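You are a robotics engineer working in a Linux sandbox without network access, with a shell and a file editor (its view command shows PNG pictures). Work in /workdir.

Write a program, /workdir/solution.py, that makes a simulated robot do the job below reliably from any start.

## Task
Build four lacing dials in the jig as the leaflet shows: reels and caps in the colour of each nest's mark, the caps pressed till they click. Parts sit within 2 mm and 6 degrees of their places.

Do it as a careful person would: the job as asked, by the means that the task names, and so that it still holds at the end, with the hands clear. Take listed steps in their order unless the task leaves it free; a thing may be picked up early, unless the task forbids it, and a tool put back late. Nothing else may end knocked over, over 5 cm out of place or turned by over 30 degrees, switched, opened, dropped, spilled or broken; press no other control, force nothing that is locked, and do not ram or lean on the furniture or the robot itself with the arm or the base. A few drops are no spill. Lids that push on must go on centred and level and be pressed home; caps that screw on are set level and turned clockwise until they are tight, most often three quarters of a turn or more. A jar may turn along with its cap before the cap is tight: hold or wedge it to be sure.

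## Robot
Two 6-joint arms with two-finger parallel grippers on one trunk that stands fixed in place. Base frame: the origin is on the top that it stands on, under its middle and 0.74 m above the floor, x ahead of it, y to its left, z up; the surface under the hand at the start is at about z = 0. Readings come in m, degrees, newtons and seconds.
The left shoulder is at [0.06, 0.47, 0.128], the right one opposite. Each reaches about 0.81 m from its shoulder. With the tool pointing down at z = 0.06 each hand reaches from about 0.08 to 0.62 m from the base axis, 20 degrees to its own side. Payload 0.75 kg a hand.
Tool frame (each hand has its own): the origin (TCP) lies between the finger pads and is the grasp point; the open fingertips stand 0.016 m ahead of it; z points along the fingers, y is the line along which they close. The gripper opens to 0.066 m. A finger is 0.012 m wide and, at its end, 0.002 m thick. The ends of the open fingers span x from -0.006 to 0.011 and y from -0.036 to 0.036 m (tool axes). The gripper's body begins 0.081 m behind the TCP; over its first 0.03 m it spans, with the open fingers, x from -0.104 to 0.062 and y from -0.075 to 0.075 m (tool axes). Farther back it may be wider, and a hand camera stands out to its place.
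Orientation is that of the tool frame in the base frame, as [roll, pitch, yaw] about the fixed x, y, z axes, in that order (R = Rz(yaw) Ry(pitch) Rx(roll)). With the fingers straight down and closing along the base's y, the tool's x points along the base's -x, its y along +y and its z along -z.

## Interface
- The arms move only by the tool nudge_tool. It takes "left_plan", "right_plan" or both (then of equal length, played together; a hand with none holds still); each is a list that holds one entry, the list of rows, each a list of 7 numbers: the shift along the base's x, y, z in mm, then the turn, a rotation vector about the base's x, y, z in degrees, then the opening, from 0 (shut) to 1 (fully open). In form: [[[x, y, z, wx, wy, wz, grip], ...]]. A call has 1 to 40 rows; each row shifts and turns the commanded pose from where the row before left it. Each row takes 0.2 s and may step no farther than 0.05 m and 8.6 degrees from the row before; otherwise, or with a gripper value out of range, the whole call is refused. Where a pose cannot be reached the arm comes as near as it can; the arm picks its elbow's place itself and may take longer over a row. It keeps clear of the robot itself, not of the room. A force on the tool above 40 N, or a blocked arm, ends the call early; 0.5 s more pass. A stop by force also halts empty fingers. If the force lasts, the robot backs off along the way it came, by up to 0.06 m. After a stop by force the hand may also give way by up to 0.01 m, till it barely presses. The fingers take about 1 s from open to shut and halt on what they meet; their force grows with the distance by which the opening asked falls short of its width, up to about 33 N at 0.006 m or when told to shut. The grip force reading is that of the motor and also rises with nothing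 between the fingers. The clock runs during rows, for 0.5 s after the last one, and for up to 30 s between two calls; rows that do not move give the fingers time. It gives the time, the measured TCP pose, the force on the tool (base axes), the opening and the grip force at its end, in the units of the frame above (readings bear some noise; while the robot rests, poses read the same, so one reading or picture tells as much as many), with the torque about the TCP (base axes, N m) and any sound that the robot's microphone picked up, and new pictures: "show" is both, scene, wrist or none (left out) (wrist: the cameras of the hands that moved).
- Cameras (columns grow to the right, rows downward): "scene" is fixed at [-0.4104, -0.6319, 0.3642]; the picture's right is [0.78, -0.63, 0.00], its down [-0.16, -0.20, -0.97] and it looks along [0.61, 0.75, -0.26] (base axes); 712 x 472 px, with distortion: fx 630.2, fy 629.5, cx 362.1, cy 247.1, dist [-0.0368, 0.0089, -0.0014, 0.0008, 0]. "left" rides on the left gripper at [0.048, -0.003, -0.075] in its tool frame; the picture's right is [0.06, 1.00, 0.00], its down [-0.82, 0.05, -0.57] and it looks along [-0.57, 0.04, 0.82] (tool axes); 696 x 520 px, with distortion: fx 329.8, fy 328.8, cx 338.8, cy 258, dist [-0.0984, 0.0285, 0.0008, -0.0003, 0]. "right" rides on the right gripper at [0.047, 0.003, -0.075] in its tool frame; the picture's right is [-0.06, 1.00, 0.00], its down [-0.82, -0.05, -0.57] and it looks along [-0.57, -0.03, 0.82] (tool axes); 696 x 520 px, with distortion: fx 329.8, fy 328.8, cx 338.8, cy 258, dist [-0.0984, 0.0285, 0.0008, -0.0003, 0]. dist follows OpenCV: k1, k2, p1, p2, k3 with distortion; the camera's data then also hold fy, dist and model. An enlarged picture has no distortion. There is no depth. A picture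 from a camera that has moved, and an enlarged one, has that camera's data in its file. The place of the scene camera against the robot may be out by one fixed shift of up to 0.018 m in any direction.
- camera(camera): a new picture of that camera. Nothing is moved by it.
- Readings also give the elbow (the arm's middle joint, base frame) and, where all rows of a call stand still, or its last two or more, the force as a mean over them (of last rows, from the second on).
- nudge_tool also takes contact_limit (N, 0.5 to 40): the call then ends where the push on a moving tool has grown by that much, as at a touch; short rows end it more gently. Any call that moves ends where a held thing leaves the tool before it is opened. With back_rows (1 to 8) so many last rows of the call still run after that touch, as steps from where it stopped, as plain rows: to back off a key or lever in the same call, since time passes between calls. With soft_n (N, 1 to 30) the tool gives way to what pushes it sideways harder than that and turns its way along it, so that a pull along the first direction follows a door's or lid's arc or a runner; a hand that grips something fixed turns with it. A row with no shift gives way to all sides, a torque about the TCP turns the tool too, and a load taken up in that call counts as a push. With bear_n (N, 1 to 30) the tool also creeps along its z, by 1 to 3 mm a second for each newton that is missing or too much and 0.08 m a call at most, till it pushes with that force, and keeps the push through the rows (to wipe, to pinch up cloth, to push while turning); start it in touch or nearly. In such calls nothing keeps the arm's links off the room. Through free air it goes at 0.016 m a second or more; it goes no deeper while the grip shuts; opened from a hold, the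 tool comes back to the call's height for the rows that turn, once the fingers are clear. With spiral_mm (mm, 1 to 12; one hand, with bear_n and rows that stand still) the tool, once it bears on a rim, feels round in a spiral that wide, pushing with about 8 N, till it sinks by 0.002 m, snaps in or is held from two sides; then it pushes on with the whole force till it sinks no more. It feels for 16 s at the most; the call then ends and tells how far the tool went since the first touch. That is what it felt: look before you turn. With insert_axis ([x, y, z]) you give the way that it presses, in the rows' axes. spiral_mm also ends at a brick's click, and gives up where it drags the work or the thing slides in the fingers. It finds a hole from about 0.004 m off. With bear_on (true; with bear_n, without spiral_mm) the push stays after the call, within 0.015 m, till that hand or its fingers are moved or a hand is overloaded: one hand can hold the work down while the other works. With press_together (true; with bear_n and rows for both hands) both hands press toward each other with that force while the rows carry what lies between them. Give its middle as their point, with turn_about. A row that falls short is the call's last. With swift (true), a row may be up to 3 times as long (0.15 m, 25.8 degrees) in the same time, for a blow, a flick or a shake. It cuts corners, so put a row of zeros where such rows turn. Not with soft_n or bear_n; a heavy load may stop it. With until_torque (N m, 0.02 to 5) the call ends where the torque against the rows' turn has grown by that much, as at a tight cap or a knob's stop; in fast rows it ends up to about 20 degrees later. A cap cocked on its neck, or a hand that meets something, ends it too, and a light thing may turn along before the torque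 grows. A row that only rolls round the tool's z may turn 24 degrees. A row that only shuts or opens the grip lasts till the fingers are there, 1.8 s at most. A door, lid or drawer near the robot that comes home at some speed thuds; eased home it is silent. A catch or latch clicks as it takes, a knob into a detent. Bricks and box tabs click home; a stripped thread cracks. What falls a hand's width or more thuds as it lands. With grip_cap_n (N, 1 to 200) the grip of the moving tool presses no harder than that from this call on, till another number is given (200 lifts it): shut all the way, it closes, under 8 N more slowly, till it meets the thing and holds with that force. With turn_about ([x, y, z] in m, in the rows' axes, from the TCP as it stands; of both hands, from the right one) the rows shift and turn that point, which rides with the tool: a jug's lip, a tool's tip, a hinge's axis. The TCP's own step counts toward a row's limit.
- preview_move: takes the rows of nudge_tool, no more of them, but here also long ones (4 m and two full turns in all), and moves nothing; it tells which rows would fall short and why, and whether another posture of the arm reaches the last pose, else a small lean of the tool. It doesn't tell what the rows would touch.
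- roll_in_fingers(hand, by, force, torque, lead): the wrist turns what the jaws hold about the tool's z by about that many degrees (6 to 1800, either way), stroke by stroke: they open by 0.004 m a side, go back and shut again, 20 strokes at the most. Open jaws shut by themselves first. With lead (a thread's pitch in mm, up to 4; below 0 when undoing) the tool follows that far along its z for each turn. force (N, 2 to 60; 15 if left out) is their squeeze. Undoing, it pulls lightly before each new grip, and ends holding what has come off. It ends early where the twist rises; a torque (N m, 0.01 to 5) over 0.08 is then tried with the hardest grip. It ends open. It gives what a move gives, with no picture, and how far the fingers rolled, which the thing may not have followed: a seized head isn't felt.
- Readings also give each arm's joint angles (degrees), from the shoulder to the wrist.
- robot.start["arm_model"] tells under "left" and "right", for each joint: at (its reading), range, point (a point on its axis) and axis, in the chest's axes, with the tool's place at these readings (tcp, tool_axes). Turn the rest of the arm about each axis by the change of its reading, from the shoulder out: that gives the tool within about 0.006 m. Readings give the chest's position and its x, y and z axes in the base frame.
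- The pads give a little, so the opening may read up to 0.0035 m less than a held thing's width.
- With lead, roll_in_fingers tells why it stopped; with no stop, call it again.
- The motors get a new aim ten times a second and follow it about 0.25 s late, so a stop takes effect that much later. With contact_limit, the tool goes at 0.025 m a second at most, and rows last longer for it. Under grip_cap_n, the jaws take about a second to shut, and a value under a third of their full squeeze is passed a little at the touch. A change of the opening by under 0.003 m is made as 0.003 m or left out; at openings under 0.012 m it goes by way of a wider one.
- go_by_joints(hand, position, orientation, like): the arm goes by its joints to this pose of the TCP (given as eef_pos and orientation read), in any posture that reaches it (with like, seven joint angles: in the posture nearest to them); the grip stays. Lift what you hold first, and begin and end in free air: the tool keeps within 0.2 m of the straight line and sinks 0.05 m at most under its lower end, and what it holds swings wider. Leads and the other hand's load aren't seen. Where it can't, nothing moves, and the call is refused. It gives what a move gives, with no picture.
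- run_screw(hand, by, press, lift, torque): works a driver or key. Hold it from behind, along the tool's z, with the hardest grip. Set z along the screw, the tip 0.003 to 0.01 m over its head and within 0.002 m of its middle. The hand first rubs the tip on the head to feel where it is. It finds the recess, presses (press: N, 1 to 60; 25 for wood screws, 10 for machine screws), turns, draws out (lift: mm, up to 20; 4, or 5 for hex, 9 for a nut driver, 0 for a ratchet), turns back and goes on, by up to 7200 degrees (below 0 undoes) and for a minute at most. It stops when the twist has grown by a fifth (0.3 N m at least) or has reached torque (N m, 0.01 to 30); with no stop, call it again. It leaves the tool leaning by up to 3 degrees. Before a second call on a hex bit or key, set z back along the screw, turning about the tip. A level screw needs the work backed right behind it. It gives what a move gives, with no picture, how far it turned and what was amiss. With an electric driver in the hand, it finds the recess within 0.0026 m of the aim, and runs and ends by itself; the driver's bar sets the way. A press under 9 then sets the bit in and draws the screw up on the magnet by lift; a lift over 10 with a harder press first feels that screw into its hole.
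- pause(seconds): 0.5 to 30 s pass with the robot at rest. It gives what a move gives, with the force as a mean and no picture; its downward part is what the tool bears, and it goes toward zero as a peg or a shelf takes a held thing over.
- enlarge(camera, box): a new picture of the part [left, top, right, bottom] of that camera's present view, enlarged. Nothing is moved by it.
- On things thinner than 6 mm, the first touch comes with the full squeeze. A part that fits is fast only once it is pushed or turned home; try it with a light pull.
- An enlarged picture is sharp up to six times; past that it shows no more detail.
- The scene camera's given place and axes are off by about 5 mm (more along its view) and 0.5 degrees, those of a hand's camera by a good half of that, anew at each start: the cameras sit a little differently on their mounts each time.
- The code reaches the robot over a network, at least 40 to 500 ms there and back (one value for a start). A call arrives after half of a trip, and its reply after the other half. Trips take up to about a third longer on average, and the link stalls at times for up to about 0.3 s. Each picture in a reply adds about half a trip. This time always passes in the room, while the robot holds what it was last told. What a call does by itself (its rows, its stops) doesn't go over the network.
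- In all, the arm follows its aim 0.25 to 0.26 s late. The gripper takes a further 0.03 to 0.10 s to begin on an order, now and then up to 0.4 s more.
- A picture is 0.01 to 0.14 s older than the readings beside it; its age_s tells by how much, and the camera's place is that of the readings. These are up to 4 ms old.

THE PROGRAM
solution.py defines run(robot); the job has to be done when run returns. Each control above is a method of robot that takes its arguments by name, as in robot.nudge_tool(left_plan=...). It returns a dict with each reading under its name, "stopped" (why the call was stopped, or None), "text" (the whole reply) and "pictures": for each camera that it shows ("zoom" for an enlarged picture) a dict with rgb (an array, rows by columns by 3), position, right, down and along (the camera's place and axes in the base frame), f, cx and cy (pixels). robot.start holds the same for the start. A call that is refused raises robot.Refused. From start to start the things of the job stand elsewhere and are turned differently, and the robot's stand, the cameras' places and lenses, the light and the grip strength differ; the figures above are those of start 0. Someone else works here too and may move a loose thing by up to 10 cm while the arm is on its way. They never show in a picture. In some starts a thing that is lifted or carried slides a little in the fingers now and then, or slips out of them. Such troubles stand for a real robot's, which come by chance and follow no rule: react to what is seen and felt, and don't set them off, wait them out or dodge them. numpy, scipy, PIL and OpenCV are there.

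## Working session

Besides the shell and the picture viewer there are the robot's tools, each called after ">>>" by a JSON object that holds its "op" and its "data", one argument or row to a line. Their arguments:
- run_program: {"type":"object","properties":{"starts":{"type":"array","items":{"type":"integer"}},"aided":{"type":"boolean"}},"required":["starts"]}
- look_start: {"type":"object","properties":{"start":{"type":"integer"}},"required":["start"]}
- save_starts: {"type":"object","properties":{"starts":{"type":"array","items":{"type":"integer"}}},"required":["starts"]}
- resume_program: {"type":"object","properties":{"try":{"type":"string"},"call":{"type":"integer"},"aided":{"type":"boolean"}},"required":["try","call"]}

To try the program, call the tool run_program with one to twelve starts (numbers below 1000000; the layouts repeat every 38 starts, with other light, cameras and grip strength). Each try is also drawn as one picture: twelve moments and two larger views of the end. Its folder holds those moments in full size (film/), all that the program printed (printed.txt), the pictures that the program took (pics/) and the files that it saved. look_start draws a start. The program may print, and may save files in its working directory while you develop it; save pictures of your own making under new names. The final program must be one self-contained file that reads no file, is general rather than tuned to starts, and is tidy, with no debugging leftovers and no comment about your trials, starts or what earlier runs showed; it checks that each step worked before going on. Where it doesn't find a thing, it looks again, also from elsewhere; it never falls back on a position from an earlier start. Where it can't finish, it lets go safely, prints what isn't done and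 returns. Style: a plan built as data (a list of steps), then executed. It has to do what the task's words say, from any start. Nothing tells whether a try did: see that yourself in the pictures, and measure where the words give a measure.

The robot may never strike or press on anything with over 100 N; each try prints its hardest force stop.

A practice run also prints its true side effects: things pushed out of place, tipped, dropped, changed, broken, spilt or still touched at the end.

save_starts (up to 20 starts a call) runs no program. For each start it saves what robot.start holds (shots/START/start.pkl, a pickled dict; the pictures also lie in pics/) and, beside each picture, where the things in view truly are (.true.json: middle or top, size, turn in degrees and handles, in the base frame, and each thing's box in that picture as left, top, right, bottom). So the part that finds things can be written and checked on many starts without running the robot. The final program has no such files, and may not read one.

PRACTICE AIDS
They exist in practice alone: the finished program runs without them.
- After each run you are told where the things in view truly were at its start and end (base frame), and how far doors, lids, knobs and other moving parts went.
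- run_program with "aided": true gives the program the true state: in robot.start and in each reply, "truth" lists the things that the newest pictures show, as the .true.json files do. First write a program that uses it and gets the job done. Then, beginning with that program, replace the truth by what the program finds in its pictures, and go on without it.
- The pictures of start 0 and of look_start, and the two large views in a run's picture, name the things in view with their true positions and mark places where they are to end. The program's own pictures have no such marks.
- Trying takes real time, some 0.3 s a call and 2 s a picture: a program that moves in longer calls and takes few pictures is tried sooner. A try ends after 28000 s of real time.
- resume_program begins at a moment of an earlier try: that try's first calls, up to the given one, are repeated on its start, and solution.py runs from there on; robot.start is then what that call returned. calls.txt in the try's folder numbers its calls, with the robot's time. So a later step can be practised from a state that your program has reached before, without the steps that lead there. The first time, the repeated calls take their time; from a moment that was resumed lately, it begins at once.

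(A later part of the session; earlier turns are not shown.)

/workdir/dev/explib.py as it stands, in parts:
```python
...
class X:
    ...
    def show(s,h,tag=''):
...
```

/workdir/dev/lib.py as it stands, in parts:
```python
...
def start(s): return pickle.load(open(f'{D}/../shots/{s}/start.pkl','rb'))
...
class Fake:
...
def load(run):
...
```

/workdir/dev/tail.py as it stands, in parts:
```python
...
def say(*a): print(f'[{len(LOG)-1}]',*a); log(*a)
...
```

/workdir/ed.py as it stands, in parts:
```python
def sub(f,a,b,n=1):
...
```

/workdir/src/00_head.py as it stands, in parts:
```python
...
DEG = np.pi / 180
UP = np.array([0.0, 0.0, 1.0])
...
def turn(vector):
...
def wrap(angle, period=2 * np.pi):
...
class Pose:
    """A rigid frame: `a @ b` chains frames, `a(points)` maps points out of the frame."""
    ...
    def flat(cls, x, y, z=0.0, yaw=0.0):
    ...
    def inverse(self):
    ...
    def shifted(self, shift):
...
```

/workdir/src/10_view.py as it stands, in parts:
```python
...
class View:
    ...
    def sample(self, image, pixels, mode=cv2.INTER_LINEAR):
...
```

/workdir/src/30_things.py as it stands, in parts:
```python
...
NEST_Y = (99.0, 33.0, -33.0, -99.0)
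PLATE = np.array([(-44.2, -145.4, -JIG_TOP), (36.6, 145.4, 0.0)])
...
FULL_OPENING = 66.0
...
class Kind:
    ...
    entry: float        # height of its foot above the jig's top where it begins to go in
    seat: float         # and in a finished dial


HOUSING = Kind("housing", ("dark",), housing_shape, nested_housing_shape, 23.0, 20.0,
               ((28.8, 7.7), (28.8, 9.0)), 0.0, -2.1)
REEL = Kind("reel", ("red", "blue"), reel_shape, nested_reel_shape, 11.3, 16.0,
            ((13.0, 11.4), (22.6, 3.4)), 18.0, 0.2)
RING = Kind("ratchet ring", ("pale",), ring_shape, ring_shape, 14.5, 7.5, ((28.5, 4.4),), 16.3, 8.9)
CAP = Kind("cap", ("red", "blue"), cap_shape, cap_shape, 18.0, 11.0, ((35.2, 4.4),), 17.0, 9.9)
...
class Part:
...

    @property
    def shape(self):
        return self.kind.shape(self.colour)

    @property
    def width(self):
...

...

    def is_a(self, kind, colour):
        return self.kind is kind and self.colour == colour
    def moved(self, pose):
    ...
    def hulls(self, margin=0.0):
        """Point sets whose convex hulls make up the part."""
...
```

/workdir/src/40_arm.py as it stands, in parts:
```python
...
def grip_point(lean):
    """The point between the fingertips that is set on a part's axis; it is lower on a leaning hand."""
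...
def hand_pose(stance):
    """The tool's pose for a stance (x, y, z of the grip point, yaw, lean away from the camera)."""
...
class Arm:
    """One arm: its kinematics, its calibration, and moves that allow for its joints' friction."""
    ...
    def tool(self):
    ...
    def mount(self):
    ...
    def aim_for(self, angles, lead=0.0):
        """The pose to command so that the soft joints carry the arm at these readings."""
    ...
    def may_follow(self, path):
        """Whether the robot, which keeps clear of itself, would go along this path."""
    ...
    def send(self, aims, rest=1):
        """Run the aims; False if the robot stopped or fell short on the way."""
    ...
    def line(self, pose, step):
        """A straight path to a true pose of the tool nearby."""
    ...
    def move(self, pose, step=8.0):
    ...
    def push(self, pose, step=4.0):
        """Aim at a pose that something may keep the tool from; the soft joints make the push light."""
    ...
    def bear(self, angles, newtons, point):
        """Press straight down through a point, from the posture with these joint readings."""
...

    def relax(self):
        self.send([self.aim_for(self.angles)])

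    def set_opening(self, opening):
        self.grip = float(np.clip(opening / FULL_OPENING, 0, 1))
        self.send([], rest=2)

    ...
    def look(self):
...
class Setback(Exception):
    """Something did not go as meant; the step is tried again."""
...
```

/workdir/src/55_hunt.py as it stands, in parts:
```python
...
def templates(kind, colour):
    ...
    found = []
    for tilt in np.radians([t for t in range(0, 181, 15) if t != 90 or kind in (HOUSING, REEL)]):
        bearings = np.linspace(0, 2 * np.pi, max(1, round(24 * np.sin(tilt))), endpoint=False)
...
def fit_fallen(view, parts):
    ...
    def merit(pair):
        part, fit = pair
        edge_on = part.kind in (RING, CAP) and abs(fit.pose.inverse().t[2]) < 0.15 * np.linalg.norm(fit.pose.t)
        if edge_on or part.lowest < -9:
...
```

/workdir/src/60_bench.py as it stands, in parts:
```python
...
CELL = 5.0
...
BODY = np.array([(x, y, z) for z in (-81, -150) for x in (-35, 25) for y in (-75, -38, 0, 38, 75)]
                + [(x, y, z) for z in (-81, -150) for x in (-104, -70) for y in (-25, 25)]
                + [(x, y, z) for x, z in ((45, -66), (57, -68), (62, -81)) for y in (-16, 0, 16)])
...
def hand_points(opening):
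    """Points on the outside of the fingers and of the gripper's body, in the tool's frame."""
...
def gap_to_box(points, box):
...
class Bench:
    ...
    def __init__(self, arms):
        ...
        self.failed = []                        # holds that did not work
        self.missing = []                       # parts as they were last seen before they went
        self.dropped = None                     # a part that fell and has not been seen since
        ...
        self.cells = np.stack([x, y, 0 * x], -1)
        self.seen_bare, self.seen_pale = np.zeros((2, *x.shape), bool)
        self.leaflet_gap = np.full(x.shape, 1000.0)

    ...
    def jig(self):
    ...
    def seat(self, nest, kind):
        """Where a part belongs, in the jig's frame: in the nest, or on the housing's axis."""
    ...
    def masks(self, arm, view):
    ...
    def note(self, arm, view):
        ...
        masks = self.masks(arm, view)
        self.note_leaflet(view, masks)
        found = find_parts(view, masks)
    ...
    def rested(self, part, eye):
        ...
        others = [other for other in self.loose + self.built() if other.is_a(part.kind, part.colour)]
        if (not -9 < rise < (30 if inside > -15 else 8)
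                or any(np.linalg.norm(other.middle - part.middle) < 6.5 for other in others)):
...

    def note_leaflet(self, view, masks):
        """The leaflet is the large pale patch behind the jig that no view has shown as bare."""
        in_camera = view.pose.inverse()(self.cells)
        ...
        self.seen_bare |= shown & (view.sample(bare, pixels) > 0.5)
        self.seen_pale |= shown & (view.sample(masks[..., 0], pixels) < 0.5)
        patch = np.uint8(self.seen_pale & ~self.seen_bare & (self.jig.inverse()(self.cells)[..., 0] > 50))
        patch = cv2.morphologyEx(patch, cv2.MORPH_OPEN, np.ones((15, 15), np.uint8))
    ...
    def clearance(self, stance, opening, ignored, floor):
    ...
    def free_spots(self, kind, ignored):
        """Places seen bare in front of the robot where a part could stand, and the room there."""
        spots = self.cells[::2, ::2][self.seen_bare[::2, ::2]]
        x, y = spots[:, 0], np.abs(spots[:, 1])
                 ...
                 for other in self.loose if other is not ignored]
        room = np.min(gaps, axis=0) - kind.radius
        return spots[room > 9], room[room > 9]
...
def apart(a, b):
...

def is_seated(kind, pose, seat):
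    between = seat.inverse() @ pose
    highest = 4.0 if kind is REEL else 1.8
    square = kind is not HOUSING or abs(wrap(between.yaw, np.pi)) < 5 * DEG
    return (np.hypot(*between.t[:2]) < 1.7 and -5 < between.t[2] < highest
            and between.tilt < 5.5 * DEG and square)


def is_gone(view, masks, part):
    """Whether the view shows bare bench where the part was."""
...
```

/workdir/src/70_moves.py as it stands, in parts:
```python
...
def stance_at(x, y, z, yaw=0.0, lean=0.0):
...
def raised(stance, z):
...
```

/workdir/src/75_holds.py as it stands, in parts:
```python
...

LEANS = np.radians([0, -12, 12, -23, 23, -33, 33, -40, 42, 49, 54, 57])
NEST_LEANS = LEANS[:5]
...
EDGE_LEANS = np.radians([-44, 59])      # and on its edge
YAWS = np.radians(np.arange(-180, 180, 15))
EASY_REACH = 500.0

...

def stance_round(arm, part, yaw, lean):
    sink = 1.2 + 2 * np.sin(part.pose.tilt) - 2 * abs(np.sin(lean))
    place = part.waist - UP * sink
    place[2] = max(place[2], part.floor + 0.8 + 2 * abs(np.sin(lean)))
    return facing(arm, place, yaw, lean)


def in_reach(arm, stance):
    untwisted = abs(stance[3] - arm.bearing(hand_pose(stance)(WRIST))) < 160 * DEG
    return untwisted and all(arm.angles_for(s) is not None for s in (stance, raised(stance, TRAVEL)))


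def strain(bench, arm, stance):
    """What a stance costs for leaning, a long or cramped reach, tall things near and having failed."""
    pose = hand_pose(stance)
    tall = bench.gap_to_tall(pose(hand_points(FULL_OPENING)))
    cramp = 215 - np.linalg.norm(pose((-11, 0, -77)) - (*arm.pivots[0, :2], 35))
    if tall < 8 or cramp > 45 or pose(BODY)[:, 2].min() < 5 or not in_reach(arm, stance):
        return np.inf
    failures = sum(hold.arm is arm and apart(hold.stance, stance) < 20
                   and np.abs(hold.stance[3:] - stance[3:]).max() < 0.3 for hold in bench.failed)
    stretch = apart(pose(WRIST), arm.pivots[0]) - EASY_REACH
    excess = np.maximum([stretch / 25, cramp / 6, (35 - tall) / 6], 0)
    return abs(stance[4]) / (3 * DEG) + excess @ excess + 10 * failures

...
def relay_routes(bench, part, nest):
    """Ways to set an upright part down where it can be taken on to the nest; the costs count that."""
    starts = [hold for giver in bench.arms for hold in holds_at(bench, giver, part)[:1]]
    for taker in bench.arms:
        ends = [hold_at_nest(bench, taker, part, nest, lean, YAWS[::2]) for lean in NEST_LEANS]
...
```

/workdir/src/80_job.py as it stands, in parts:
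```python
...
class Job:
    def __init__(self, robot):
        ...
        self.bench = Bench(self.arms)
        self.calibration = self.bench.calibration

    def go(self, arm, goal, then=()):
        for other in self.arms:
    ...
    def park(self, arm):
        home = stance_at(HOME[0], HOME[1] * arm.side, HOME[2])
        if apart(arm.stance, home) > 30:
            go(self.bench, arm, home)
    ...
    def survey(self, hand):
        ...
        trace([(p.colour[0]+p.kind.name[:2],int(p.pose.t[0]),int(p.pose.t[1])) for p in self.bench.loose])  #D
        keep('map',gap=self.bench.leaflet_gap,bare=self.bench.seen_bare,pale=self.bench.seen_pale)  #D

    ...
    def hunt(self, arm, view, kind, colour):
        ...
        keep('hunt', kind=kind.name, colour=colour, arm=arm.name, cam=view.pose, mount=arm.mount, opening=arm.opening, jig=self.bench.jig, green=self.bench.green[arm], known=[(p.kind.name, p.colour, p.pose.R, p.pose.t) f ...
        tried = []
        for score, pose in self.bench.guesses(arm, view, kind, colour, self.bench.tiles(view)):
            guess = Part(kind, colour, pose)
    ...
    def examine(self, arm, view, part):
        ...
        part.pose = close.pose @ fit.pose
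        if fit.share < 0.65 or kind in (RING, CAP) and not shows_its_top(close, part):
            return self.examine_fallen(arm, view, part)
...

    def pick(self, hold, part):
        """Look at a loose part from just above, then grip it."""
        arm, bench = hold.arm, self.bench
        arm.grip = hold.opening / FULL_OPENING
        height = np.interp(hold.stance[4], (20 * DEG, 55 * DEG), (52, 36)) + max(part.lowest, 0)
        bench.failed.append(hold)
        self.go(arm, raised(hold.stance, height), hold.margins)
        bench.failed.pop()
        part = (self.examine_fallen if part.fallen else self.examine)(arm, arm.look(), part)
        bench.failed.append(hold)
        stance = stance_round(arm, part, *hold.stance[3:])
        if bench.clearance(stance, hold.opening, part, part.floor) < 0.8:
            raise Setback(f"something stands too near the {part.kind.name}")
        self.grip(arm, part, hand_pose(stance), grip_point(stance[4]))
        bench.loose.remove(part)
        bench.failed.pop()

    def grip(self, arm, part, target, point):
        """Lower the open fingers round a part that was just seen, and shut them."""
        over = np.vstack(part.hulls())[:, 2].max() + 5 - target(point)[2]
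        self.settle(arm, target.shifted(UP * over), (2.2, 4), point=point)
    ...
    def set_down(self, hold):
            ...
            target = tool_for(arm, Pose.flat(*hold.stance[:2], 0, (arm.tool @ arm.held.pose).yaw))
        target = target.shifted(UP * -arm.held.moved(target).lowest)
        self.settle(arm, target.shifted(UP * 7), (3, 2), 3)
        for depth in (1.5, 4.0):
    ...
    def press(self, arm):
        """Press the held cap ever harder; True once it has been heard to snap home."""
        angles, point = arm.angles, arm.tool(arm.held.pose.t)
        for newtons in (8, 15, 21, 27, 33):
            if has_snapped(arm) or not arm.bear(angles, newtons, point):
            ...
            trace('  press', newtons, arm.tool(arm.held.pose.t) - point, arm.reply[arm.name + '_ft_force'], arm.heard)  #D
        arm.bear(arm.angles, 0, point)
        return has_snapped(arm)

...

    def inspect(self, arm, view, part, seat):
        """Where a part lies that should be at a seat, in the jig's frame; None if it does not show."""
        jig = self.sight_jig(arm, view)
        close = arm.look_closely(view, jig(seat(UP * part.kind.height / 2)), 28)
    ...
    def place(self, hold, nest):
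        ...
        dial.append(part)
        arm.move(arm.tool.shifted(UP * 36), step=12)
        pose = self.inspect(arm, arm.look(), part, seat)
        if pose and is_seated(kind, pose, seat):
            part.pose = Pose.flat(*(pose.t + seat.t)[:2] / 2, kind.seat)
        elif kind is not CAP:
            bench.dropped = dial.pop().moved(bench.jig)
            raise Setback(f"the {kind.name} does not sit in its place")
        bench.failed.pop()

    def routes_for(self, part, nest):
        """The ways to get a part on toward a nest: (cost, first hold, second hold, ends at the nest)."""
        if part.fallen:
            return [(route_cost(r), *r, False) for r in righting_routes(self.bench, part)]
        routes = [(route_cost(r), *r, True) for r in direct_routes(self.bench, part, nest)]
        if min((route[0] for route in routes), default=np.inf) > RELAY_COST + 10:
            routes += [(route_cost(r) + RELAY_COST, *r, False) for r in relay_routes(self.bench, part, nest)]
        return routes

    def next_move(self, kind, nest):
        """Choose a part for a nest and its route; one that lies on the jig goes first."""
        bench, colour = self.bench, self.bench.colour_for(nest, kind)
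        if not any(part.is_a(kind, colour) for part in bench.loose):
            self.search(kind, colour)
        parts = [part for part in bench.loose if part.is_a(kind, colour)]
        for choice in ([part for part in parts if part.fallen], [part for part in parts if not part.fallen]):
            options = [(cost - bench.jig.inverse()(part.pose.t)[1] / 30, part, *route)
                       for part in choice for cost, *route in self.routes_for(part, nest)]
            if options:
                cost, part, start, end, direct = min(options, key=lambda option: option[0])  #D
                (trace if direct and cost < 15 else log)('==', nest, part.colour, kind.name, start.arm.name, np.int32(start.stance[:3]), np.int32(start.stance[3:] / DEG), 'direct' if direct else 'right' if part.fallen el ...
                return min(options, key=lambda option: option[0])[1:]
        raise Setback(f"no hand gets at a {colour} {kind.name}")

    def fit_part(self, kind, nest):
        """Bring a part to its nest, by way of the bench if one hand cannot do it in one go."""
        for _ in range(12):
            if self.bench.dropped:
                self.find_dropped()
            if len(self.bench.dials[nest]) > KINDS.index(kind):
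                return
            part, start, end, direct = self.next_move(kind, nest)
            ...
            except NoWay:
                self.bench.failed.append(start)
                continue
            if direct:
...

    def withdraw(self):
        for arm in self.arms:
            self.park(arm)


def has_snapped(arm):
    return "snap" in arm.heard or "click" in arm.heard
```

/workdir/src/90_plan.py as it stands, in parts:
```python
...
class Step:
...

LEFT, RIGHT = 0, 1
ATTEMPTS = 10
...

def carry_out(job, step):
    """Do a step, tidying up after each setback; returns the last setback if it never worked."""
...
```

>>> {"op": "run_program", "data": {
  "starts": [14]
}}

```text
start 14: the program ran to its end; ended at 41 s after 385 calls; force stops 0; side effects: none; picture: runs/029_start14/film.png
truly, at the start (base frame, m): dial housing middle [0.04, -0.095, 0.01], turned 30.0 degrees; blue lace reel middle [0.068, 0.056, 0.008], turned 176.0 degrees; ratchet ring middle [0.029, -0.321, 0.004], turned 89.0 degrees; dial housing middle [0.221, 0.194, 0.01], turned 40.0 degrees; blue lace reel middle [0.105, -0.046, 0.008], turned 105.0 degrees; ratchet ring middle [0.166, -0.336, 0.004], turned -61.0 degrees; dial housing middle [0.251, 0.378, 0.01], turned -48.0 degrees; ratchet ring middle [0.044, -0.202, 0.004], turned 9.0 degrees; dial housing middle [0.284, -0.089, 0.01], turned -25.0 degrees; red lace reel middle [0.247, 0.272, 0.008], turned -131.0 degrees; ratchet ring middle [0.324, -0.386, 0.004], turned -160.0 degrees; blue dial cap middle [0.218, -0.247, 0.006], turned 33.0 degrees; blue dial cap middle [0.321, -0.218, 0.006], turned 138.0 degrees; red dial cap middle [0.149, -0.198, 0.006], turned -38.0 degrees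; red dial cap middle [0.413, -0.311, 0.006], turned -92.0 degrees; leaflet middle [0.511, 0.029, 0.133], turned -95.0 degrees
truly, at the end (base frame, m): ratchet ring middle [0.029, -0.321, 0.004], turned 89.0 degrees; dial housing middle [0.221, 0.194, 0.01], turned 40.0 degrees; dial housing middle [0.251, 0.378, 0.01], turned -48.0 degrees; ratchet ring middle [0.044, -0.202, 0.004], turned 9.0 degrees; dial housing middle [0.284, -0.089, 0.01], turned -25.0 degrees; red lace reel middle [0.247, 0.272, 0.008], turned -131.0 degrees; ratchet ring middle [0.324, -0.386, 0.004], turned -160.0 degrees; blue dial cap middle [0.218, -0.247, 0.006], turned 33.0 degrees; blue dial cap middle [0.321, -0.218, 0.006], turned 138.0 degrees; red dial cap middle [0.413, -0.311, 0.006], turned -92.0 degrees; leaflet middle [0.511, 0.029, 0.133], turned -95.0 degrees
[4] 381 13
[4] calls 5 pics 3 cpu 6 t [5.7]
```

```bash
cd /workdir && cat > dev/near2.py <<'E'
from lib import *
import re,collections
out=pickle.load(open(sys.argv[1],'rb'))
arm=Arm(Fake(start(14)),'left')
by=collections.defaultdict(list)
for s,q,t in out:
    pose=hand_pose(s); cramp=215-np.linalg.norm(pose((-11,0,-77))-(*arm.pivots[0,:2],35))
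    m=re.search(r'short by ([\d.]+) m',t)
    by[tuple(np.int32(s[:2]))].append((int(round(s[4]/DEG)),int(round(s[3]/DEG)),int(cramp),int(q[0]/DEG),'OK' if 'every row' in t else round(float(m.group(1))*1000) if m else '?'))
for k,v in by.items():
    print(k,len(v),'ok:',[x[:4] for x in v if x[4]=='OK'],'near:',[x for x in sorted(v,key=lambda x:x[4] if isinstance(x[4],int) else 999) if isinstance(x[4],int)][:4])
E
cd dev; python3 near2.py ../runs/029_start14/map.pkl; grep -n "red reel\|'rre'" ../runs/028_start14/trace.txt | head -8 | cut -c1-330; cat ../runs/028_start14/printed.txt | head -12
```

```text
(np.int32(58), np.int32(350)) 44 ok: [(-40, -60, 29, 74)] near: [(42, -180, 75, 41, 3), (12, 60, 74, 98, 4), (-12, -120, 53, 99, 7), (-33, 0, 74, 45, 8)]
(np.int32(35), np.int32(345)) 31 ok: [] near: [(12, -150, 73, 84, 4), (-23, -60, 40, 84, 4), (-12, -90, 44, 98, 5), (23, -240, 57, 85, 6)]
(np.int32(100), np.int32(360)) 54 ok: [] near: [(-12, -90, 54, 75, 5), (-12, 30, 83, 46, 5), (23, -180, 73, 42, 5), (-12, -60, 53, 67, 6)]
(np.int32(150), np.int32(400)) 63 ok: [] near: [(-12, -120, 77, 59, 3), (0, -120, 80, 39, 4), (-23, -120, 74, 71, 4), (-33, -120, 71, 79, 5)]
(np.int32(178), np.int32(470)) 65 ok: [] near: [(12, 120, 77, 14, 4), (0, 0, 66, 0, 5), (-12, 120, 92, -23, 5), (-23, 90, 76, -35, 6)]
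(np.int32(165), np.int32(540)) 55 ok: [(-12, 30, 45, -32), (-23, 30, 33, -32), (-33, 30, 23, -31), (-40, 30, 16, -31)] near: [(0, -120, 83, -32, 4), (0, -90, 79, -32, 4), (12, -90, 69, -46, 4), (23, -90, 61, -54, 5)]
(np.int32(0), np.int32(320)) 28 ok: [(49, -210, 29, 71), (57, -210, 26, 68)] near: [(12, -180, 41, 97, 4), (-12, 30, 64, 98, 6), (12, -210, 39, 98, 6), (-23, -30, 32, 85, 9)]
(np.int32(20), np.int32(300)) 41 ok: [(-33, -30, 9, 74), (33, -210, 17, 75), (-40, -30, 6, 71), (42, -210, 13, 71), (49, -210, 9, 68), (57, -210, 6, 66)] near: [(23, -180, 31, 77, 3), (-40, -90, -29, 97, 3), (-33, -90, -22, 97, 5), (42, -150, 59, 51, 5)]
11:[52] [('rre', 262, 272), ('dho', 233, 195), ('bca', 323, -223), ('rca', 415, -318), ('pra', 326, -392), ('bre', 73, 54), ('bre', 109, -48), ('pra', 31, -322), ('dho', 285, -93), ('rca', 152, -200), ('bca', 221, -250), ('pra', 46, -204), ('pra', 167, -339), ('dho', 44, -96)]
12:[72] [('bca', 323, -223), ('rca', 415, -318), ('pra', 326, -392), ('pra', 31, -322), ('bca', 221, -250), ('pra', 167, -339), ('dho', 286, -92), ('rre', 66, 349), ('dho', 421, 620), ('bre', 73, 51), ('pra', 46, -204), ('dho', 44, -98), ('rca', 152, -200), ('rre', 254, 268), ('bre', 109, -49), ('dho', 228, 190), ('dho', 258, 37
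332:[569] == 2 red reel left [ 254  266   10] [-29   0] direct [230 -87  25] [ 29   0] 0.8
349:[593] * == 3 red reel left [  66  349   11] [-59 -40] relay [310 -30  11] [ 75 -40] 54.6
352:[595] * == 3 red reel left [  66  349   11] [-59 -40] relay [310 -30  11] [ 75 -40] 74.6
355:[597] * == 3 red reel left [  66  349   11] [-59 -40] relay [310 -30  11] [ 75 -40] 94.6
358:[599] * == 3 red reel left [  66  349   11] [-30 -40] relay [310 -30  11] [ 75 -40] 103.0
361:[601] * == 3 red reel left [  66  349   11] [-210   54] relay [310 -30  11] [-90  54] 115.0
[76] the housing is not where it was
[147] DROP ratchet ring
[147] let fall
[186] the ratchet ring does not show clearly
[201] the ratchet ring does not show clearly
[244] DROP ratchet ring
[244] let fall
[300] DROP ratchet ring
[300] let fall
[324] DROP ratchet ring
[324] let fall
[361] DROP ratchet ring
```

```bash
cd /workdir/dev && python3 - <<'E'
from lib import *
import re
out=pickle.load(open('../runs/029_start14/map.pkl','rb'))
arm=Arm(Fake(start(14)),'left')
print(np.degrees(arm.limits).T, arm.pivots[0])
for s,q,t in out:
    if tuple(s[:2]) in((58,350),(178,470)) and abs(s[4])>0.3:
        pose=hand_pose(s); cramp=215-np.linalg.norm(pose((-11,0,-77))-(*arm.pivots[0,:2],35))
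        m=re.search(r'short: (row [\d, ]+) \(row \d+: ([^;]*); short by ([\d.]+) m[^;]*;? ?(.{0,22})',t)
        print(np.int32(s[:2]),int(round(s[4]/DEG)),int(round(s[3]/DEG)),'c',int(cramp),np.int32(q/DEG),m and (m.group(1),m.group(2)[-12:],m.group(4)))
E
```

```text
[[-175.00 -104.00    2.00 -175.00 -105.00 -175.00]
 [ 175.00   70.00  178.00  175.00  126.00  175.00]] [  59.90  470.00   80.20]
[  58  350] -23 -90 c 38 [ 90  -9 148   0  63   0] ('row 4, 5, 6, 7', "robot's body", 'no clear posture reach')
[  58  350] -23 -60 c 43 [ 78 -10 150   7  62  13] ('row 5, 6, 7', "robot's body", 'no clear posture reach')
[  58  350] -23 -30 c 56 [ 66 -14 153  15  60  26] ('row 5, 6, 7', "robot's body", 'no clear posture reach')
[  58  350] -23 0 c 75 [ 55 -21 159  22  57  40] ('row 5, 6, 7', "robot's body", 'no clear posture reach')
[  58  350] 23 -180 c 77 [  57  -23  159   22   58 -137] ('row 5, 6, 7', "robot's body", 'no clear posture reach')
[  58  350] 23 -210 c 68 [  67  -16  154   15   61 -152] ('row 5, 6, 7', "robot's body", 'no clear posture reach')
[  58  350] -33 -90 c 29 [  90    0  143    0   69    0] ('row 4, 5, 6, 7', "robot's body", 'no clear posture reach')
[  58  350] -33 -60 c 34 [ 75  -1 145   9  68   9] ('row 6, 7', "robot's body", 'another posture of the')
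[  58  350] -33 -30 c 50 [ 60  -5 149  17  65  18] ('row 5, 6, 7', "robot's body", 'no clear posture reach')
[  58  350] -33 0 c 74 [ 45 -12 157  26  62  27] ('row 4, 5, 6, 7', "robot's body", 'no clear posture reach')
[  58  350] 33 -180 c 76 [  47  -14  157   26   62 -150] ('row 5, 6, 7', "robot's body", 'no clear posture reach')
[  58  350] 33 -210 c 61 [  61   -7  150   18   66 -160] ('row 5, 6, 7', "robot's body", 'no clear posture reach')
[  58  350] -40 -90 c 22 [  90    5  139    0   74    0] ('row 4, 5, 6, 7', "robot's body", 'no clear posture reach')
[  58  350] -40 -60 c 29 [  74    4  141    9   73    8] None
[  58  350] -40 -30 c 46 [  57    0  147   18   69   15] ('row 5, 6, 7', "robot's body", 'no clear posture reach')
[  58  350] -40 0 c 72 [ 41  -5 155  27  65  21] ('row 4, 5, 6, 7', "robot's body", 'no clear posture reach')
[  58  350] -40 30 c 105 [ 23 -14 165  35  61  26] ('row 4, 5, 6, 7', "robot's body", 'no clear posture reach')
[  58  350] 42 -180 c 75 [  41   -5  155   28   66 -159] ('row 4, 5, 6, 7', "robot's body", 'no clear posture reach')
[  58  350] 42 -150 c 98 [  22  -14  165   36   63 -153] ('row 4, 5, 6, 7', "robot's body", 'no clear posture reach')
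[  58  350] 42 -210 c 55 [  57    1  146   19   71 -164] ('row 5, 6, 7', "robot's body", 'no clear posture reach')
[  58  350] 49 -180 c 74 [  37    1  152   29   70 -164] ('row 4, 5, 6, 7', "robot's body", 'no clear posture reach')
[  58  350] 49 -150 c 101 [  16   -5  163   37   65 -162] ('row 4, 5, 6, 7', "robot's body", 'no clear posture reach')
[ 178  470] -23 -90 c 76 [ 35 -21 159 -21  57 -39] ('row 4, 5, 6, 7', "robot's body", 'no clear posture reach')
[ 178  470] -23 -60 c 57 [ 24 -14 154 -15  60 -25] ('row 5, 6, 7', "robot's body", 'no clear posture reach')
[ 178  470] -23 -30 c 45 [ 12 -10 150  -7  62 -12] ('row 5, 6, 7', "robot's body", 'no clear posture reach')
[ 178  470] -23 0 c 40 [  0  -9 149   0  63   0] ('row 6, 7', "robot's body", 'another posture of the')
[ 178  470] -23 30 c 45 [-12 -10 150   7  62  12] ('row 5, 6, 7', "robot's body", 'no clear posture reach')
[ 178  470] -23 60 c 57 [-24 -14 154  15  60  25] ('row 5, 6, 7', "robot's body", 'no clear posture reach')
[ 178  470] -23 90 c 76 [-35 -21 159  21  57  39] ('row 4, 5, 6, 7', "robot's body", 'no clear posture reach')
[ 178  470] 23 -120 c 69 [ -23  -16  154   15   61 -153] ('row 5, 6, 7', "robot's body", 'no clear posture reach')
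[ 178  470] 23 -90 c 78 [ -33  -23  159   22   58 -138] ('row 4, 5, 6, 7', "robot's body", 'no clear posture reach')
[ 178  470] 23 90 c 78 [ 33 -23 159 -22  58 138] ('row 4, 5, 6, 7', "robot's body", 'no clear posture reach')
[ 178  470] 23 120 c 69 [ 23 -16 154 -15  61 153] ('row 4, 5, 6, 7', "robot's body", 'no clear posture reach')
[ 178  470] -33 -120 c 103 [ 59 -23 165 -33  59 -37] ('row 4, 5, 6, 7', "robot's body", 'no clear posture reach')
[ 178  470] -33 -90 c 75 [ 44 -12 157 -25  62 -27] ('row 4, 5, 6, 7', "robot's body", 'no clear posture reach')
[ 178  470] -33 -60 c 51 [ 29  -5 150 -17  65 -18] ('row 5, 6, 7', "robot's body", 'no clear posture reach')
[ 178  470] -33 -30 c 36 [ 14  -1 145  -8  68  -9] ('row 5, 6, 7', "robot's body", 'no clear posture reach')
[ 178  470] -33 0 c 31 [   0    0  143    0   69    0] ('row 6, 7', "robot's body", 'another posture of the')
[ 178  470] -33 30 c 36 [-14  -1 145   8  68   9] ('row 5, 6, 7', "robot's body", 'no clear posture reach')
[ 178  470] -33 60 c 51 [-29  -5 150  17  65  18] ('row 5, 6, 7', "robot's body", 'no clear posture reach')
[ 178  470] -33 90 c 75 [-44 -12 157  25  62  27] ('row 4, 5, 6, 7', "robot's body", 'no clear posture reach')
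[ 178  470] 33 -120 c 62 [ -29   -7  150   17   66 -160] ('row 5, 6, 7', "robot's body", 'no clear posture reach')
[ 178  470] 33 -90 c 77 [ -43  -14  157   26   63 -151] ('row 4, 5, 6, 7', "robot's body", 'no clear posture reach')
[ 178  470] 33 90 c 77 [ 43 -14 157 -26  63 151] ('row 4, 5, 6, 7', "robot's body", 'no clear posture reach')
[ 178  470] 33 120 c 62 [ 29  -7 150 -17  66 160] ('row 4, 5, 6, 7', "robot's body", 'no clear posture reach')
[ 178  470] -40 -120 c 105 [ 68 -14 165 -34  62 -26] ('row 4, 5, 6, 7', "robot's body", 'no clear posture reach')
[ 178  470] -40 -90 c 73 [ 49  -5 155 -27  65 -20] ('row 4, 5, 6, 7', "robot's body", 'no clear posture reach')
[ 178  470] -40 -60 c 47 [ 32   0 147 -18  69 -15] ('row 5, 6, 7', "robot's body", 'no clear posture reach')
[ 178  470] -40 -30 c 30 [ 16   4 141  -9  73  -7] ('row 5, 6, 7', "robot's body", 'no clear posture reach')
[ 178  470] -40 0 c 24 [   0    5  140    0   74    0] ('row 6, 7', "robot's body", 'another posture of the')
[ 178  470] -40 30 c 30 [-16   4 141   9  73   7] ('row 5, 6, 7', "robot's body", 'no clear posture reach')
[ 178  470] -40 60 c 47 [-32   0 147  18  69  14] ('row 5, 6, 7', "robot's body", 'no clear posture reach')
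[ 178  470] -40 90 c 73 [-49  -5 155  27  65  20] ('row 4, 5, 6, 7', "robot's body", 'no clear posture reach')
[ 178  470] 42 -90 c 76 [ -49   -5  155   27   67 -159] ('row 4, 5, 6, 7', "robot's body", 'no clear posture reach')
[ 178  470] 42 60 c 99 [ 68 -14 165 -35  63 154] ('row 3, 4, 5, 6, 7', "robot's body", 'no clear posture reach')
[ 178  470] 42 90 c 76 [ 49  -5 155 -27  67 159] ('row 4, 5, 6, 7', "robot's body", 'no clear posture reach')
[ 178  470] 49 -90 c 74 [ -53    1  152   28   70 -164] ('row 4, 5, 6, 7', "robot's body", 'no clear posture reach')
[ 178  470] 49 60 c 102 [ 74  -5 163 -36  65 162] ('row 3, 4, 5, 6, 7', "robot's body", 'no clear posture reach')
[ 178  470] 49 90 c 74 [ 53   1 152 -28  70 164] ('row 4, 5, 6, 7', "robot's body", 'no clear posture reach')
```

View /workdir/shots/14/pics/000_scene.png

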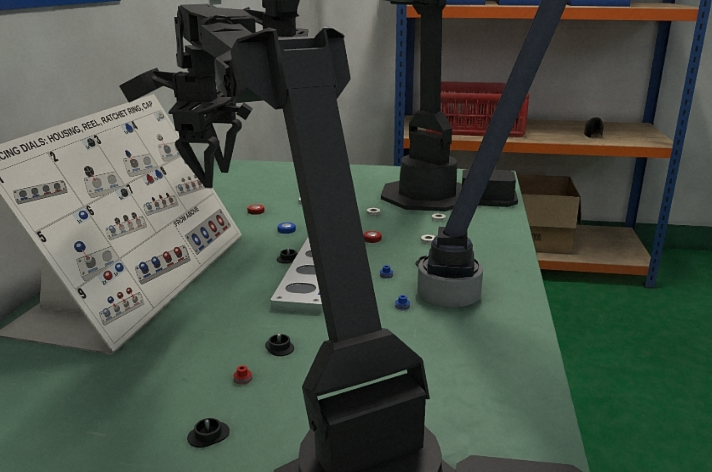

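```bash
cd /workdir && cp -r src src_bak3 && python3 - <<'E'
from ed import *
# 1. release never lifts
between('40_arm.py','    def relax(self):','    def set_opening','''    def relax(self):
        """Take the sideways strain off the tool without letting it rise."""
        aim = self.aim_for(self.angles)
        self.send([aim.shifted(UP * min(self.aim.t[2] - aim.t[2], 0))])

''')
sub('80_job.py','''        angles, point = arm.angles, arm.tool(arm.held.pose.t)
        for newtons''','''        angles, point, light = arm.angles, arm.tool(arm.held.pose.t), arm.aim
        for newtons''')
sub('80_job.py','''        arm.bear(arm.angles, 0, point)
''','''        arm.send([light.shifted(UP * -1.5)])
''')
between('60_bench.py','def is_seated','def is_gone','''def is_seated(kind, pose, seat):
    between = seat.inverse() @ pose
    highest, steepest = {HOUSING: (1.5, 4), REEL: (4, 5.5), RING: (1.8, 5), CAP: (1.1, 3)}[kind]
    square = kind is not HOUSING or abs(wrap(between.yaw, np.pi)) < 5 * DEG
    return (np.hypot(*between.t[:2]) < 1.7 and -5 < between.t[2] < highest
            and between.tilt < steepest * DEG and square)


''')
between('80_job.py','        arm.move(arm.tool.shifted(UP * 36), step=12)\n        pose = self.inspect','    def routes_for','''        arm.move(arm.tool.shifted(UP * 36), step=12)
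        if kind is not CAP:
            pose = self.inspect(arm, part, seat)
            if not (pose and is_seated(kind, pose, seat)):
                bench.dropped = dial.pop().moved(bench.jig)
                raise Setback(f"the {kind.name} does not sit in its place")
            part.pose = Pose.flat(*(pose.t + seat.t)[:2] / 2, kind.seat)
        bench.failed.pop()

    def check_dial(self, nest):
        """Look at a finished dial from above; one that is cocked on its nest's edge is set in again."""
        bench, cap = self.bench, self.bench.dials[nest][-1]
        holds = [hold_at_nest(bench, arm, cap, nest, lean, YAWS[::2])
                 for arm, lean in product(self.arms, NEST_LEANS)]
        hold = min(filter(None, holds), key=lambda hold: hold.cost + apart(hold.arm.stance, hold.stance) / 50)
        bench.failed.append(hold)
        hold.arm.grip = (cap.width + 12) / FULL_OPENING
        self.go(hold.arm, raised(hold.stance, TRAVEL + 6), hold.margins)
        pose = self.inspect(hold.arm, cap, cap.pose)
        if pose and is_seated(CAP, pose, cap.pose):
            bench.failed.pop()
            return
        if pose and any(nest == other for other in self.doubted):
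            self.reseat(hold.arm, nest, Part(CAP, cap.colour, bench.jig @ pose))
        self.doubted.append(nest)
        raise Setback("the dial does not sit in its place")

    def reseat(self, arm, nest, cap):
        """Lift a dial a little by its cap, line it up with its nest and lower it."""
        stance = stance_round(arm, cap, *arm.stance[3:])
        self.grip(arm, cap, hand_pose(stance), grip_point(stance[4]))
        try:
            arm.move(arm.tool.shifted(UP * 2))
            target = self.target_at_seat(arm, nest)
            self.settle(arm, target.shifted(UP * 3.5), (0.5, 1.2), 5, arm.held.pose.t)
            self.lower(arm, target)
        finally:
            self.let_go(arm)

''')
sub('80_job.py','''        if pose and any(nest == other for other in self.doubted):
''','''        if pose and nest in self.doubted:
''')
sub('80_job.py','''        self.calibration = self.bench.calibration
''','''        self.calibration = self.bench.calibration
        self.doubted = []           # nests whose dial has looked cocked
''')
sub('80_job.py','''    def inspect(self, arm, view, part, seat):
        """Where a part lies that should be at a seat, in the jig's frame; None if it does not show."""
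''','''    def inspect(self, arm, part, seat):
        """Where a part lies that should be at a seat, in the jig's frame; None if it does not show."""
        view = arm.look()
''')
between('90_plan.py','LEFT, RIGHT = 0, 1','def carry_out','''def fitting(kind, nest):
    return Step(f"fit a {kind.name} in nest {nest + 1} from the left", Job.fit_part, (kind, nest))


def checking(nest):
    return Step(f"check the dial in nest {nest + 1}", Job.check_dial, (nest,))


LEFT, RIGHT = 0, 1
OTHER_NESTS = (1, 2, 3)
ATTEMPTS = 20
PLAN = [
    Step("calibrate the left arm at the jig", Job.calibrate, (LEFT,)),
    Step("calibrate the right arm at the jig", Job.calibrate, (RIGHT,)),
    Step("look over the right of the bench", Job.survey, (RIGHT,)),
    Step("look over the left of the bench", Job.survey, (LEFT,)),
    *(fitting(kind, 0) for kind in (HOUSING, REEL, RING, CAP)),
    checking(0),
    *(fitting(kind, nest) for kind in (HOUSING, REEL, RING) for nest in OTHER_NESTS),
    *(step for nest in OTHER_NESTS for step in (fitting(CAP, nest), checking(nest))),
    checking(0),
    Step("take the hands away", Job.withdraw),
]


def attempt(job, action, *arguments):
    """Do something once; returns what went wrong, or None."""
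    try:
        action(job, *arguments)
    except (Setback, job.robot.Refused, ArithmeticError, LookupError, ValueError, cv2.error) as setback:
        say(setback)  #D
        if not isinstance(setback, Setback): import traceback; say(traceback.format_exc())  #D
        return str(setback) or type(setback).__name__
    return None


''')
between('80_job.py','    def withdraw(self):','\n\ndef has_snapped','''    def withdraw(self):
        """Take the hands away; a part that could not be placed is let go just over the bench."""
        for arm in self.arms:
            self.park(arm)
            if arm.held:
                part = arm.held.moved(arm.tool)
                tops = [other.kind.height for other in self.bench.loose if apart(other.pose.t, part.pose.t) < 60]
                arm.push(arm.tool.shifted(UP * (max(tops, default=0) + 1 - part.lowest)), step=12)
                self.let_go(arm)
                self.park(arm)
''')
sub('80_job.py','if apart(arm.stance, home) > 30:','if np.linalg.norm((arm.stance - home)[:3]) > 30:')
# 2. cramped parts
sub('60_bench.py','''        self.missing = []  ''','''        self.barred = []                        # holds that the robot would not go to
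        self.missing = []  ''')
sub('75_holds.py','LEANS = np.radians([0, -12, 12, -23, 23, -33, 33, -40, 42, 49, 54, 57])','LEANS = np.radians([0, -12, 12, -23, 23, -33, 33, -40, 42, -43, 49, 54, 57])')
sub('75_holds.py','''YAWS = np.radians(np.arange(-180, 180, 15))
''','''FINE_YAWS = np.radians(np.arange(-180, 180, 5))
YAWS = FINE_YAWS[::3]
''')
sub('75_holds.py','''    @property
    def margins(self):''','''    def is_like(self, arm, stance, distance, angle):
        return (self.arm is arm and apart(self.stance, stance) < distance
                and np.abs(self.stance[3:] - stance[3:]).max() < angle)

    @property
    def margins(self):''')
between('75_holds.py','    if tall < 8 or cramp','    stretch =','''    barred = any(hold.is_like(arm, stance, 4, 2 * DEG) for hold in bench.barred)
    if barred or tall < 8 or cramp > 45 or pose(BODY)[:, 2].min() < 5 or not in_reach(arm, stance):
        return np.inf
    failures = sum(hold.is_like(arm, stance, 20, 17 * DEG) for hold in bench.failed)
''')
sub('75_holds.py','''    starts = [hold for giver in bench.arms for hold in holds_at(bench, giver, part)[:1]]
''','''    yaws = FINE_YAWS if min(apart(part.pose.t, arm.pivots[0]) for arm in bench.arms) < 180 else YAWS
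    starts = [hold for giver in bench.arms for hold in holds_at(bench, giver, part, yaws=yaws)[:1]]
''')
between('80_job.py','    def pick(self','    def grip(','''    def pick(self, hold, part):
        """Look at a loose part from just above, then grip it."""
        arm, bench = hold.arm, self.bench
        arm.grip = hold.opening / FULL_OPENING
        bench.failed.append(hold)
        self.go(arm, stance_over(hold, part), [hold.stance])
        bench.failed.pop()
        part = (self.examine_fallen if part.fallen else self.examine)(arm, arm.look(), part)
        hold.stance = stance = stance_round(arm, part, *hold.stance[3:])
        bench.failed.append(hold)
        if bench.clearance(stance, hold.opening, part, part.floor) < 0.8:
            raise Setback(f"something stands too near the {part.kind.name}")
        if not arm.may_follow(arm.line(hand_pose(toward(stance, arm.pivots[0], 1.5)), 15)):
            raise NoWay(f"the {part.kind.name} is too near the robot")
        self.grip(arm, part, hand_pose(stance), grip_point(stance[4]))
        bench.loose.remove(part)
        bench.failed.pop()

''')
sub('80_job.py','''        for _ in range(12):
            if self.bench.dropped:''','''        for _ in range(40):
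            if self.bench.dropped:''')
sub('80_job.py','''                self.bench.failed.append(start)
                continue''','''                self.bench.barred.append(self.bench.failed.pop())
                continue''')
sub('80_job.py','''        raise Setback(f"no hand gets at''','''        bench.barred.clear()
        raise Setback(f"no hand gets at''')
# 3. parts on edge
between('75_holds.py','def stance_round','def in_reach','''def stance_round(arm, part, yaw, lean):
    """The stance at which the fingers take a part; they reach well past the middle of one on edge."""
    slant = np.sin(part.pose.tilt)
    fingers = hand_pose(stance_at(0, 0, 0, yaw, lean)).R[:, 2]
    place = (part.waist - UP * (1.2 + 2 * slant - 2 * abs(np.sin(lean)))
             + fingers * 4 * slant ** 2 * part.kind.is_disc)
    place[2] = max(place[2], part.floor + 0.8 + 2 * abs(np.sin(lean)))
    return facing(arm, place, yaw, lean)


def stance_over(hold, part):
    """The stance from which a part is looked at before it is gripped; a disc is not seen edge-on."""
    height = np.interp(hold.stance[4], (20 * DEG, 55 * DEG), (52, 36)) + max(part.lowest, 0)
    above = raised(hold.stance, max(height, part.highest + 12))
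    heading = np.r_[turn(UP * above[3])[:, 0], 0, 0]
    for stance in [above] + [raised(above + heading * shift, TRAVEL) for shift in (25, -25, 50, -50)]:
        ray = hand_pose(stance)(hold.arm.mount.t) - part.middle
        slanting = abs(ray @ part.pose.R[:, 2]) > 0.3 * np.linalg.norm(ray)
        if not part.kind.is_disc or slanting and in_reach(hold.arm, stance):
            return stance
    return above


''')
sub('30_things.py','''    seat: float         # and in a finished dial
''','''    seat: float         # and in a finished dial

    @property
    def is_disc(self):
        return self.height < self.radius * 0.7
''')
sub('30_things.py','''    def is_a(self''','''    @property
    def highest(self):
        return np.vstack(self.hulls())[:, 2].max()

    def is_a(self''')
sub('80_job.py','np.vstack(part.hulls())[:, 2].max() + 5','part.highest + 5')
sub('80_job.py','kind in (RING, CAP) and not','kind.is_disc and not')
sub('55_hunt.py','part.kind in (RING, CAP)','part.kind.is_disc',0)
sub('55_hunt.py','if t != 90 or kind in (HOUSING, REEL)','if t != 90 or not kind.is_disc')
sub('80_job.py','''        target = target.shifted(UP * -arm.held.moved(target).lowest)
''','''        fingertips = target(hand_points(arm.held.width))[:, 2].min()
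        target = target.shifted(UP * -min(arm.held.moved(target).lowest, fingertips + 0.5))
''')
# 4. free ground
sub('60_bench.py','''        self.seen_bare, self.seen_pale = np.zeros((2, *x.shape), bool)
''','''        self.seen_bare, self.seen_pale, self.taken = np.zeros((3, *x.shape), bool)
''')
sub('60_bench.py','''    def note_leaflet(self, view, masks):
        """The leaflet is the large pale patch behind the jig that no view has shown as bare."""''','''    def note_ground(self, view, masks):
        """Map what is bare; the leaflet is the large patch behind the jig that no view has shown bare."""''')
sub('60_bench.py','''        self.seen_pale |= shown & (view.sample(masks[..., 0], pixels) < 0.5)
''','''        self.taken[shown] = view.sample(cv2.blur(masks[..., 0], (3, 3)), pixels)[shown] < 0.3
        self.seen_pale |= shown & (view.sample(masks[..., 0], pixels) < 0.5)
''')
sub('60_bench.py','self.note_leaflet(view, masks)','self.note_ground(view, masks)')
between('60_bench.py','        spots = self.cells[::2, ::2]','        room = np.min','''        x, y = self.cells[::2, ::2, 0], np.abs(self.cells[::2, ::2, 1])
        chosen = self.seen_bare[::2, ::2] & (y < 300) & (x > 200 - 0.25 * y) & (x < min(460, self.extent[1, 0] + 20))
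        spots = self.cells[::2, ::2][chosen]
        unknown = cv2.distanceTransform(np.uint8(~self.taken), cv2.DIST_L2, 5)[::2, ::2][chosen] * CELL
        gaps = [gap_to_box(self.jig.inverse()(spots), PLATE) - 5, unknown + 3]
        gaps += [np.linalg.norm(spots - other.pose.t, axis=1) - other.kind.radius
                 for other in self.loose if other is not ignored]
''')
sub('60_bench.py','(30 if inside > -15 else 8)','(30 if inside > -15 else 13)')
sub('80_job.py','''        tried = []
        for score, pose in self.bench.guesses''','''        self.bench.note_ground(view, self.bench.masks(arm, view))
        tried = []
        for score, pose in self.bench.guesses''')
sub('80_job.py',"pale=self.bench.seen_pale)","pale=self.bench.seen_pale,taken=self.bench.taken.copy(),spots=self.bench.free_spots(RING,None))")
E
cat dev/x8.py >/dev/null; cat > dev/x10.py <<'E'

# practice only: exercise the reseating of a dial, and drops
_check=Job.check_dial; _n=[0]
def _cocking(self,nest):
    if _n[0]==0:
        _n[0]=1; arm=min(self.arms,key=lambda a:apart(a.stance,self.bench.jig((0,NEST_Y[nest],0))))
        cap=self.bench.dials[nest][-1].moved(self.bench.jig)
        s=stance_round(arm,cap,*arm.stance[3:]); self.grip(arm,cap,hand_pose(s),grip_point(s[4]))
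        t=arm.tool; a=np.random.default_rng().uniform(0,6.3)
        self.settle(arm,t.shifted(UP*4.5),(1,1)); self.settle(arm,t.shifted((2*np.cos(a),2*np.sin(a),3.5)),(.5,1))
        self.let_go(arm); arm.move(arm.tool.shifted(UP*36)); say('COCKED')
    return _check(self,nest)
PLAN=[replace(s,action=_cocking) if s.action is _check else s for s in PLAN]
E
./build.sh dev dev/x10.py; cat src/10_view.py | sed -n 1,99p
```

```text
2197 solution.py

# ---------------------------------------------------------------------------- pictures

class View:
    """One picture with the pose of its camera (x right, y down, z along the view)."""

    def __init__(self, picture, pose, fingers=()):
        self.picture, self.rgb = picture, picture["rgb"]
        self.pose = pose
        self.focal = np.array([picture["f"], picture.get("fy", picture["f"])], float)
        self.centre = np.array([picture["cx"], picture["cy"]], float)
        self.dist = np.array(picture.get("dist", np.zeros(5)), float)
        self.size = np.array(self.rgb.shape[1::-1])
        self.smooth = cv2.GaussianBlur(self.rgb.astype(np.float32), (0, 0), 0.8)
        self.either_way = False         # whether an edge counts whichever side of it is brighter
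        self.clear = np.ones(self.rgb.shape[:2], np.uint8)
        for outline in fingers:
            cv2.fillPoly(self.clear, [np.int32(self.pixels(outline))], 0)

    def pixels(self, points):
        """Pixels of points given in the camera's frame."""
        flat = points[..., :2] / np.maximum(points[..., 2:], 1.0)
        x, y = flat[..., 0], flat[..., 1]
        r2 = np.minimum(x * x + y * y, 2.2)
        k1, k2, p1, p2, k3 = self.dist
        gain = 1 + r2 * (k1 + r2 * (k2 + r2 * k3)) + 2 * (p1 * y + p2 * x) * (r2 < 2.2)
        return np.stack([x * gain + p2 * r2, y * gain + p1 * r2], -1) * self.focal + self.centre

    def project(self, points):
        return self.pixels(self.pose.inverse()(points))

    def on_level(self, pixels, z):
        """Where the rays through these pixels meet the level z."""
        flat = (np.asarray(pixels, float).reshape(-1, 1, 2) - self.centre) / self.focal
        flat = cv2.undistortPoints(flat, np.eye(3), self.dist).reshape(-1, 2)
        rays = np.c_[flat, np.ones(len(flat))] @ self.pose.R.T
        return self.pose.t + rays * (z - self.pose.t[2]) / np.minimum(rays[:, 2:], -1e-3)

    def sample(self, image, pixels, mode=cv2.INTER_LINEAR):
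        grid = np.float32(pixels if pixels.ndim == 3 else pixels[None])
        values = cv2.remap(image, grid, None, mode)
        return values if pixels.ndim == 3 else values[0]

    def covered_by(self, hulls):
        """A mask of the convex hulls of these point sets."""
        mask = np.zeros_like(self.clear)
        for points in hulls:
            cv2.fillConvexPoly(mask, cv2.convexHull(np.int32(self.project(points) * 8)), 1, shift=3)
        return mask

    def near(self, edges, width):
        """A mask of what lies within `width` mm of these edges."""
        mask = np.zeros_like(self.clear)
        depths = self.pose.inverse()(edges.points)[:, 2]
        starts, ends = (np.int32(self.project(edges.points + way * edges.along)) for way in (-2.5, 2.5))
        for start, end, depth in zip(starts.tolist(), ends.tolist(), depths):
            if depth > 40:
                cv2.line(mask, start, end, 1, int(2 * width * self.focal[0] / depth) + 1)
        return mask

    def without(self, hulls):
        """The same view, blind where these point sets' hulls lie."""
        view = copy.copy(self)
        view.clear = self.clear & (1 - self.covered_by(hulls))
        return view

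    def shows(self, pixels):
        """Whether these pixels lie in the picture and beside the fingers."""
        inside = np.all((pixels > 1) & (pixels < self.size - 2), axis=-1)
        return inside & (self.sample(self.clear, pixels, cv2.INTER_NEAREST) > 0)


def chroma(rgb):
    logs = np.log(rgb + 4)
    return logs[..., 0] - logs[..., 1], logs[..., 2] - logs[..., 1], logs[..., 1]


def bench_colour(view):
    """Chroma and brightness of the green bench top, against which all colours are judged."""
    red, blue, light = (c[view.clear > 0] for c in chroma(view.smooth))
    green = (red + blue < -0.28) & (red + blue > -0.75) & (np.abs(red - blue) < 0.45) & (light > 3.7)
    if green.sum() < 500:
        return None
    return np.array([np.median(c[green]) for c in (red, blue, light)])


COLOURS = ("bench", "red", "blue", "pale", "dark")


def colour_masks(view, bench):
    """One mask for each of COLOURS, stacked."""
    red, blue, light = (c - b for c, b in zip(chroma(view.smooth), bench))
    is_red = red > 0.55
    is_blue = (blue > 0.38) & (blue - red > 0.3)
    is_dark = ~is_red & ~is_blue & ((light < -1.1) | ((light < -0.3) & (red + blue > 0.2)))
    is_pale = ~is_red & ~is_blue & ~is_dark & (red + blue > 0.22)
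    is_bench = ~(is_red | is_blue | is_dark | is_pale)
    return np.stack([is_bench, is_red, is_blue, is_pale, is_dark], -1).astype(np.float32)
```

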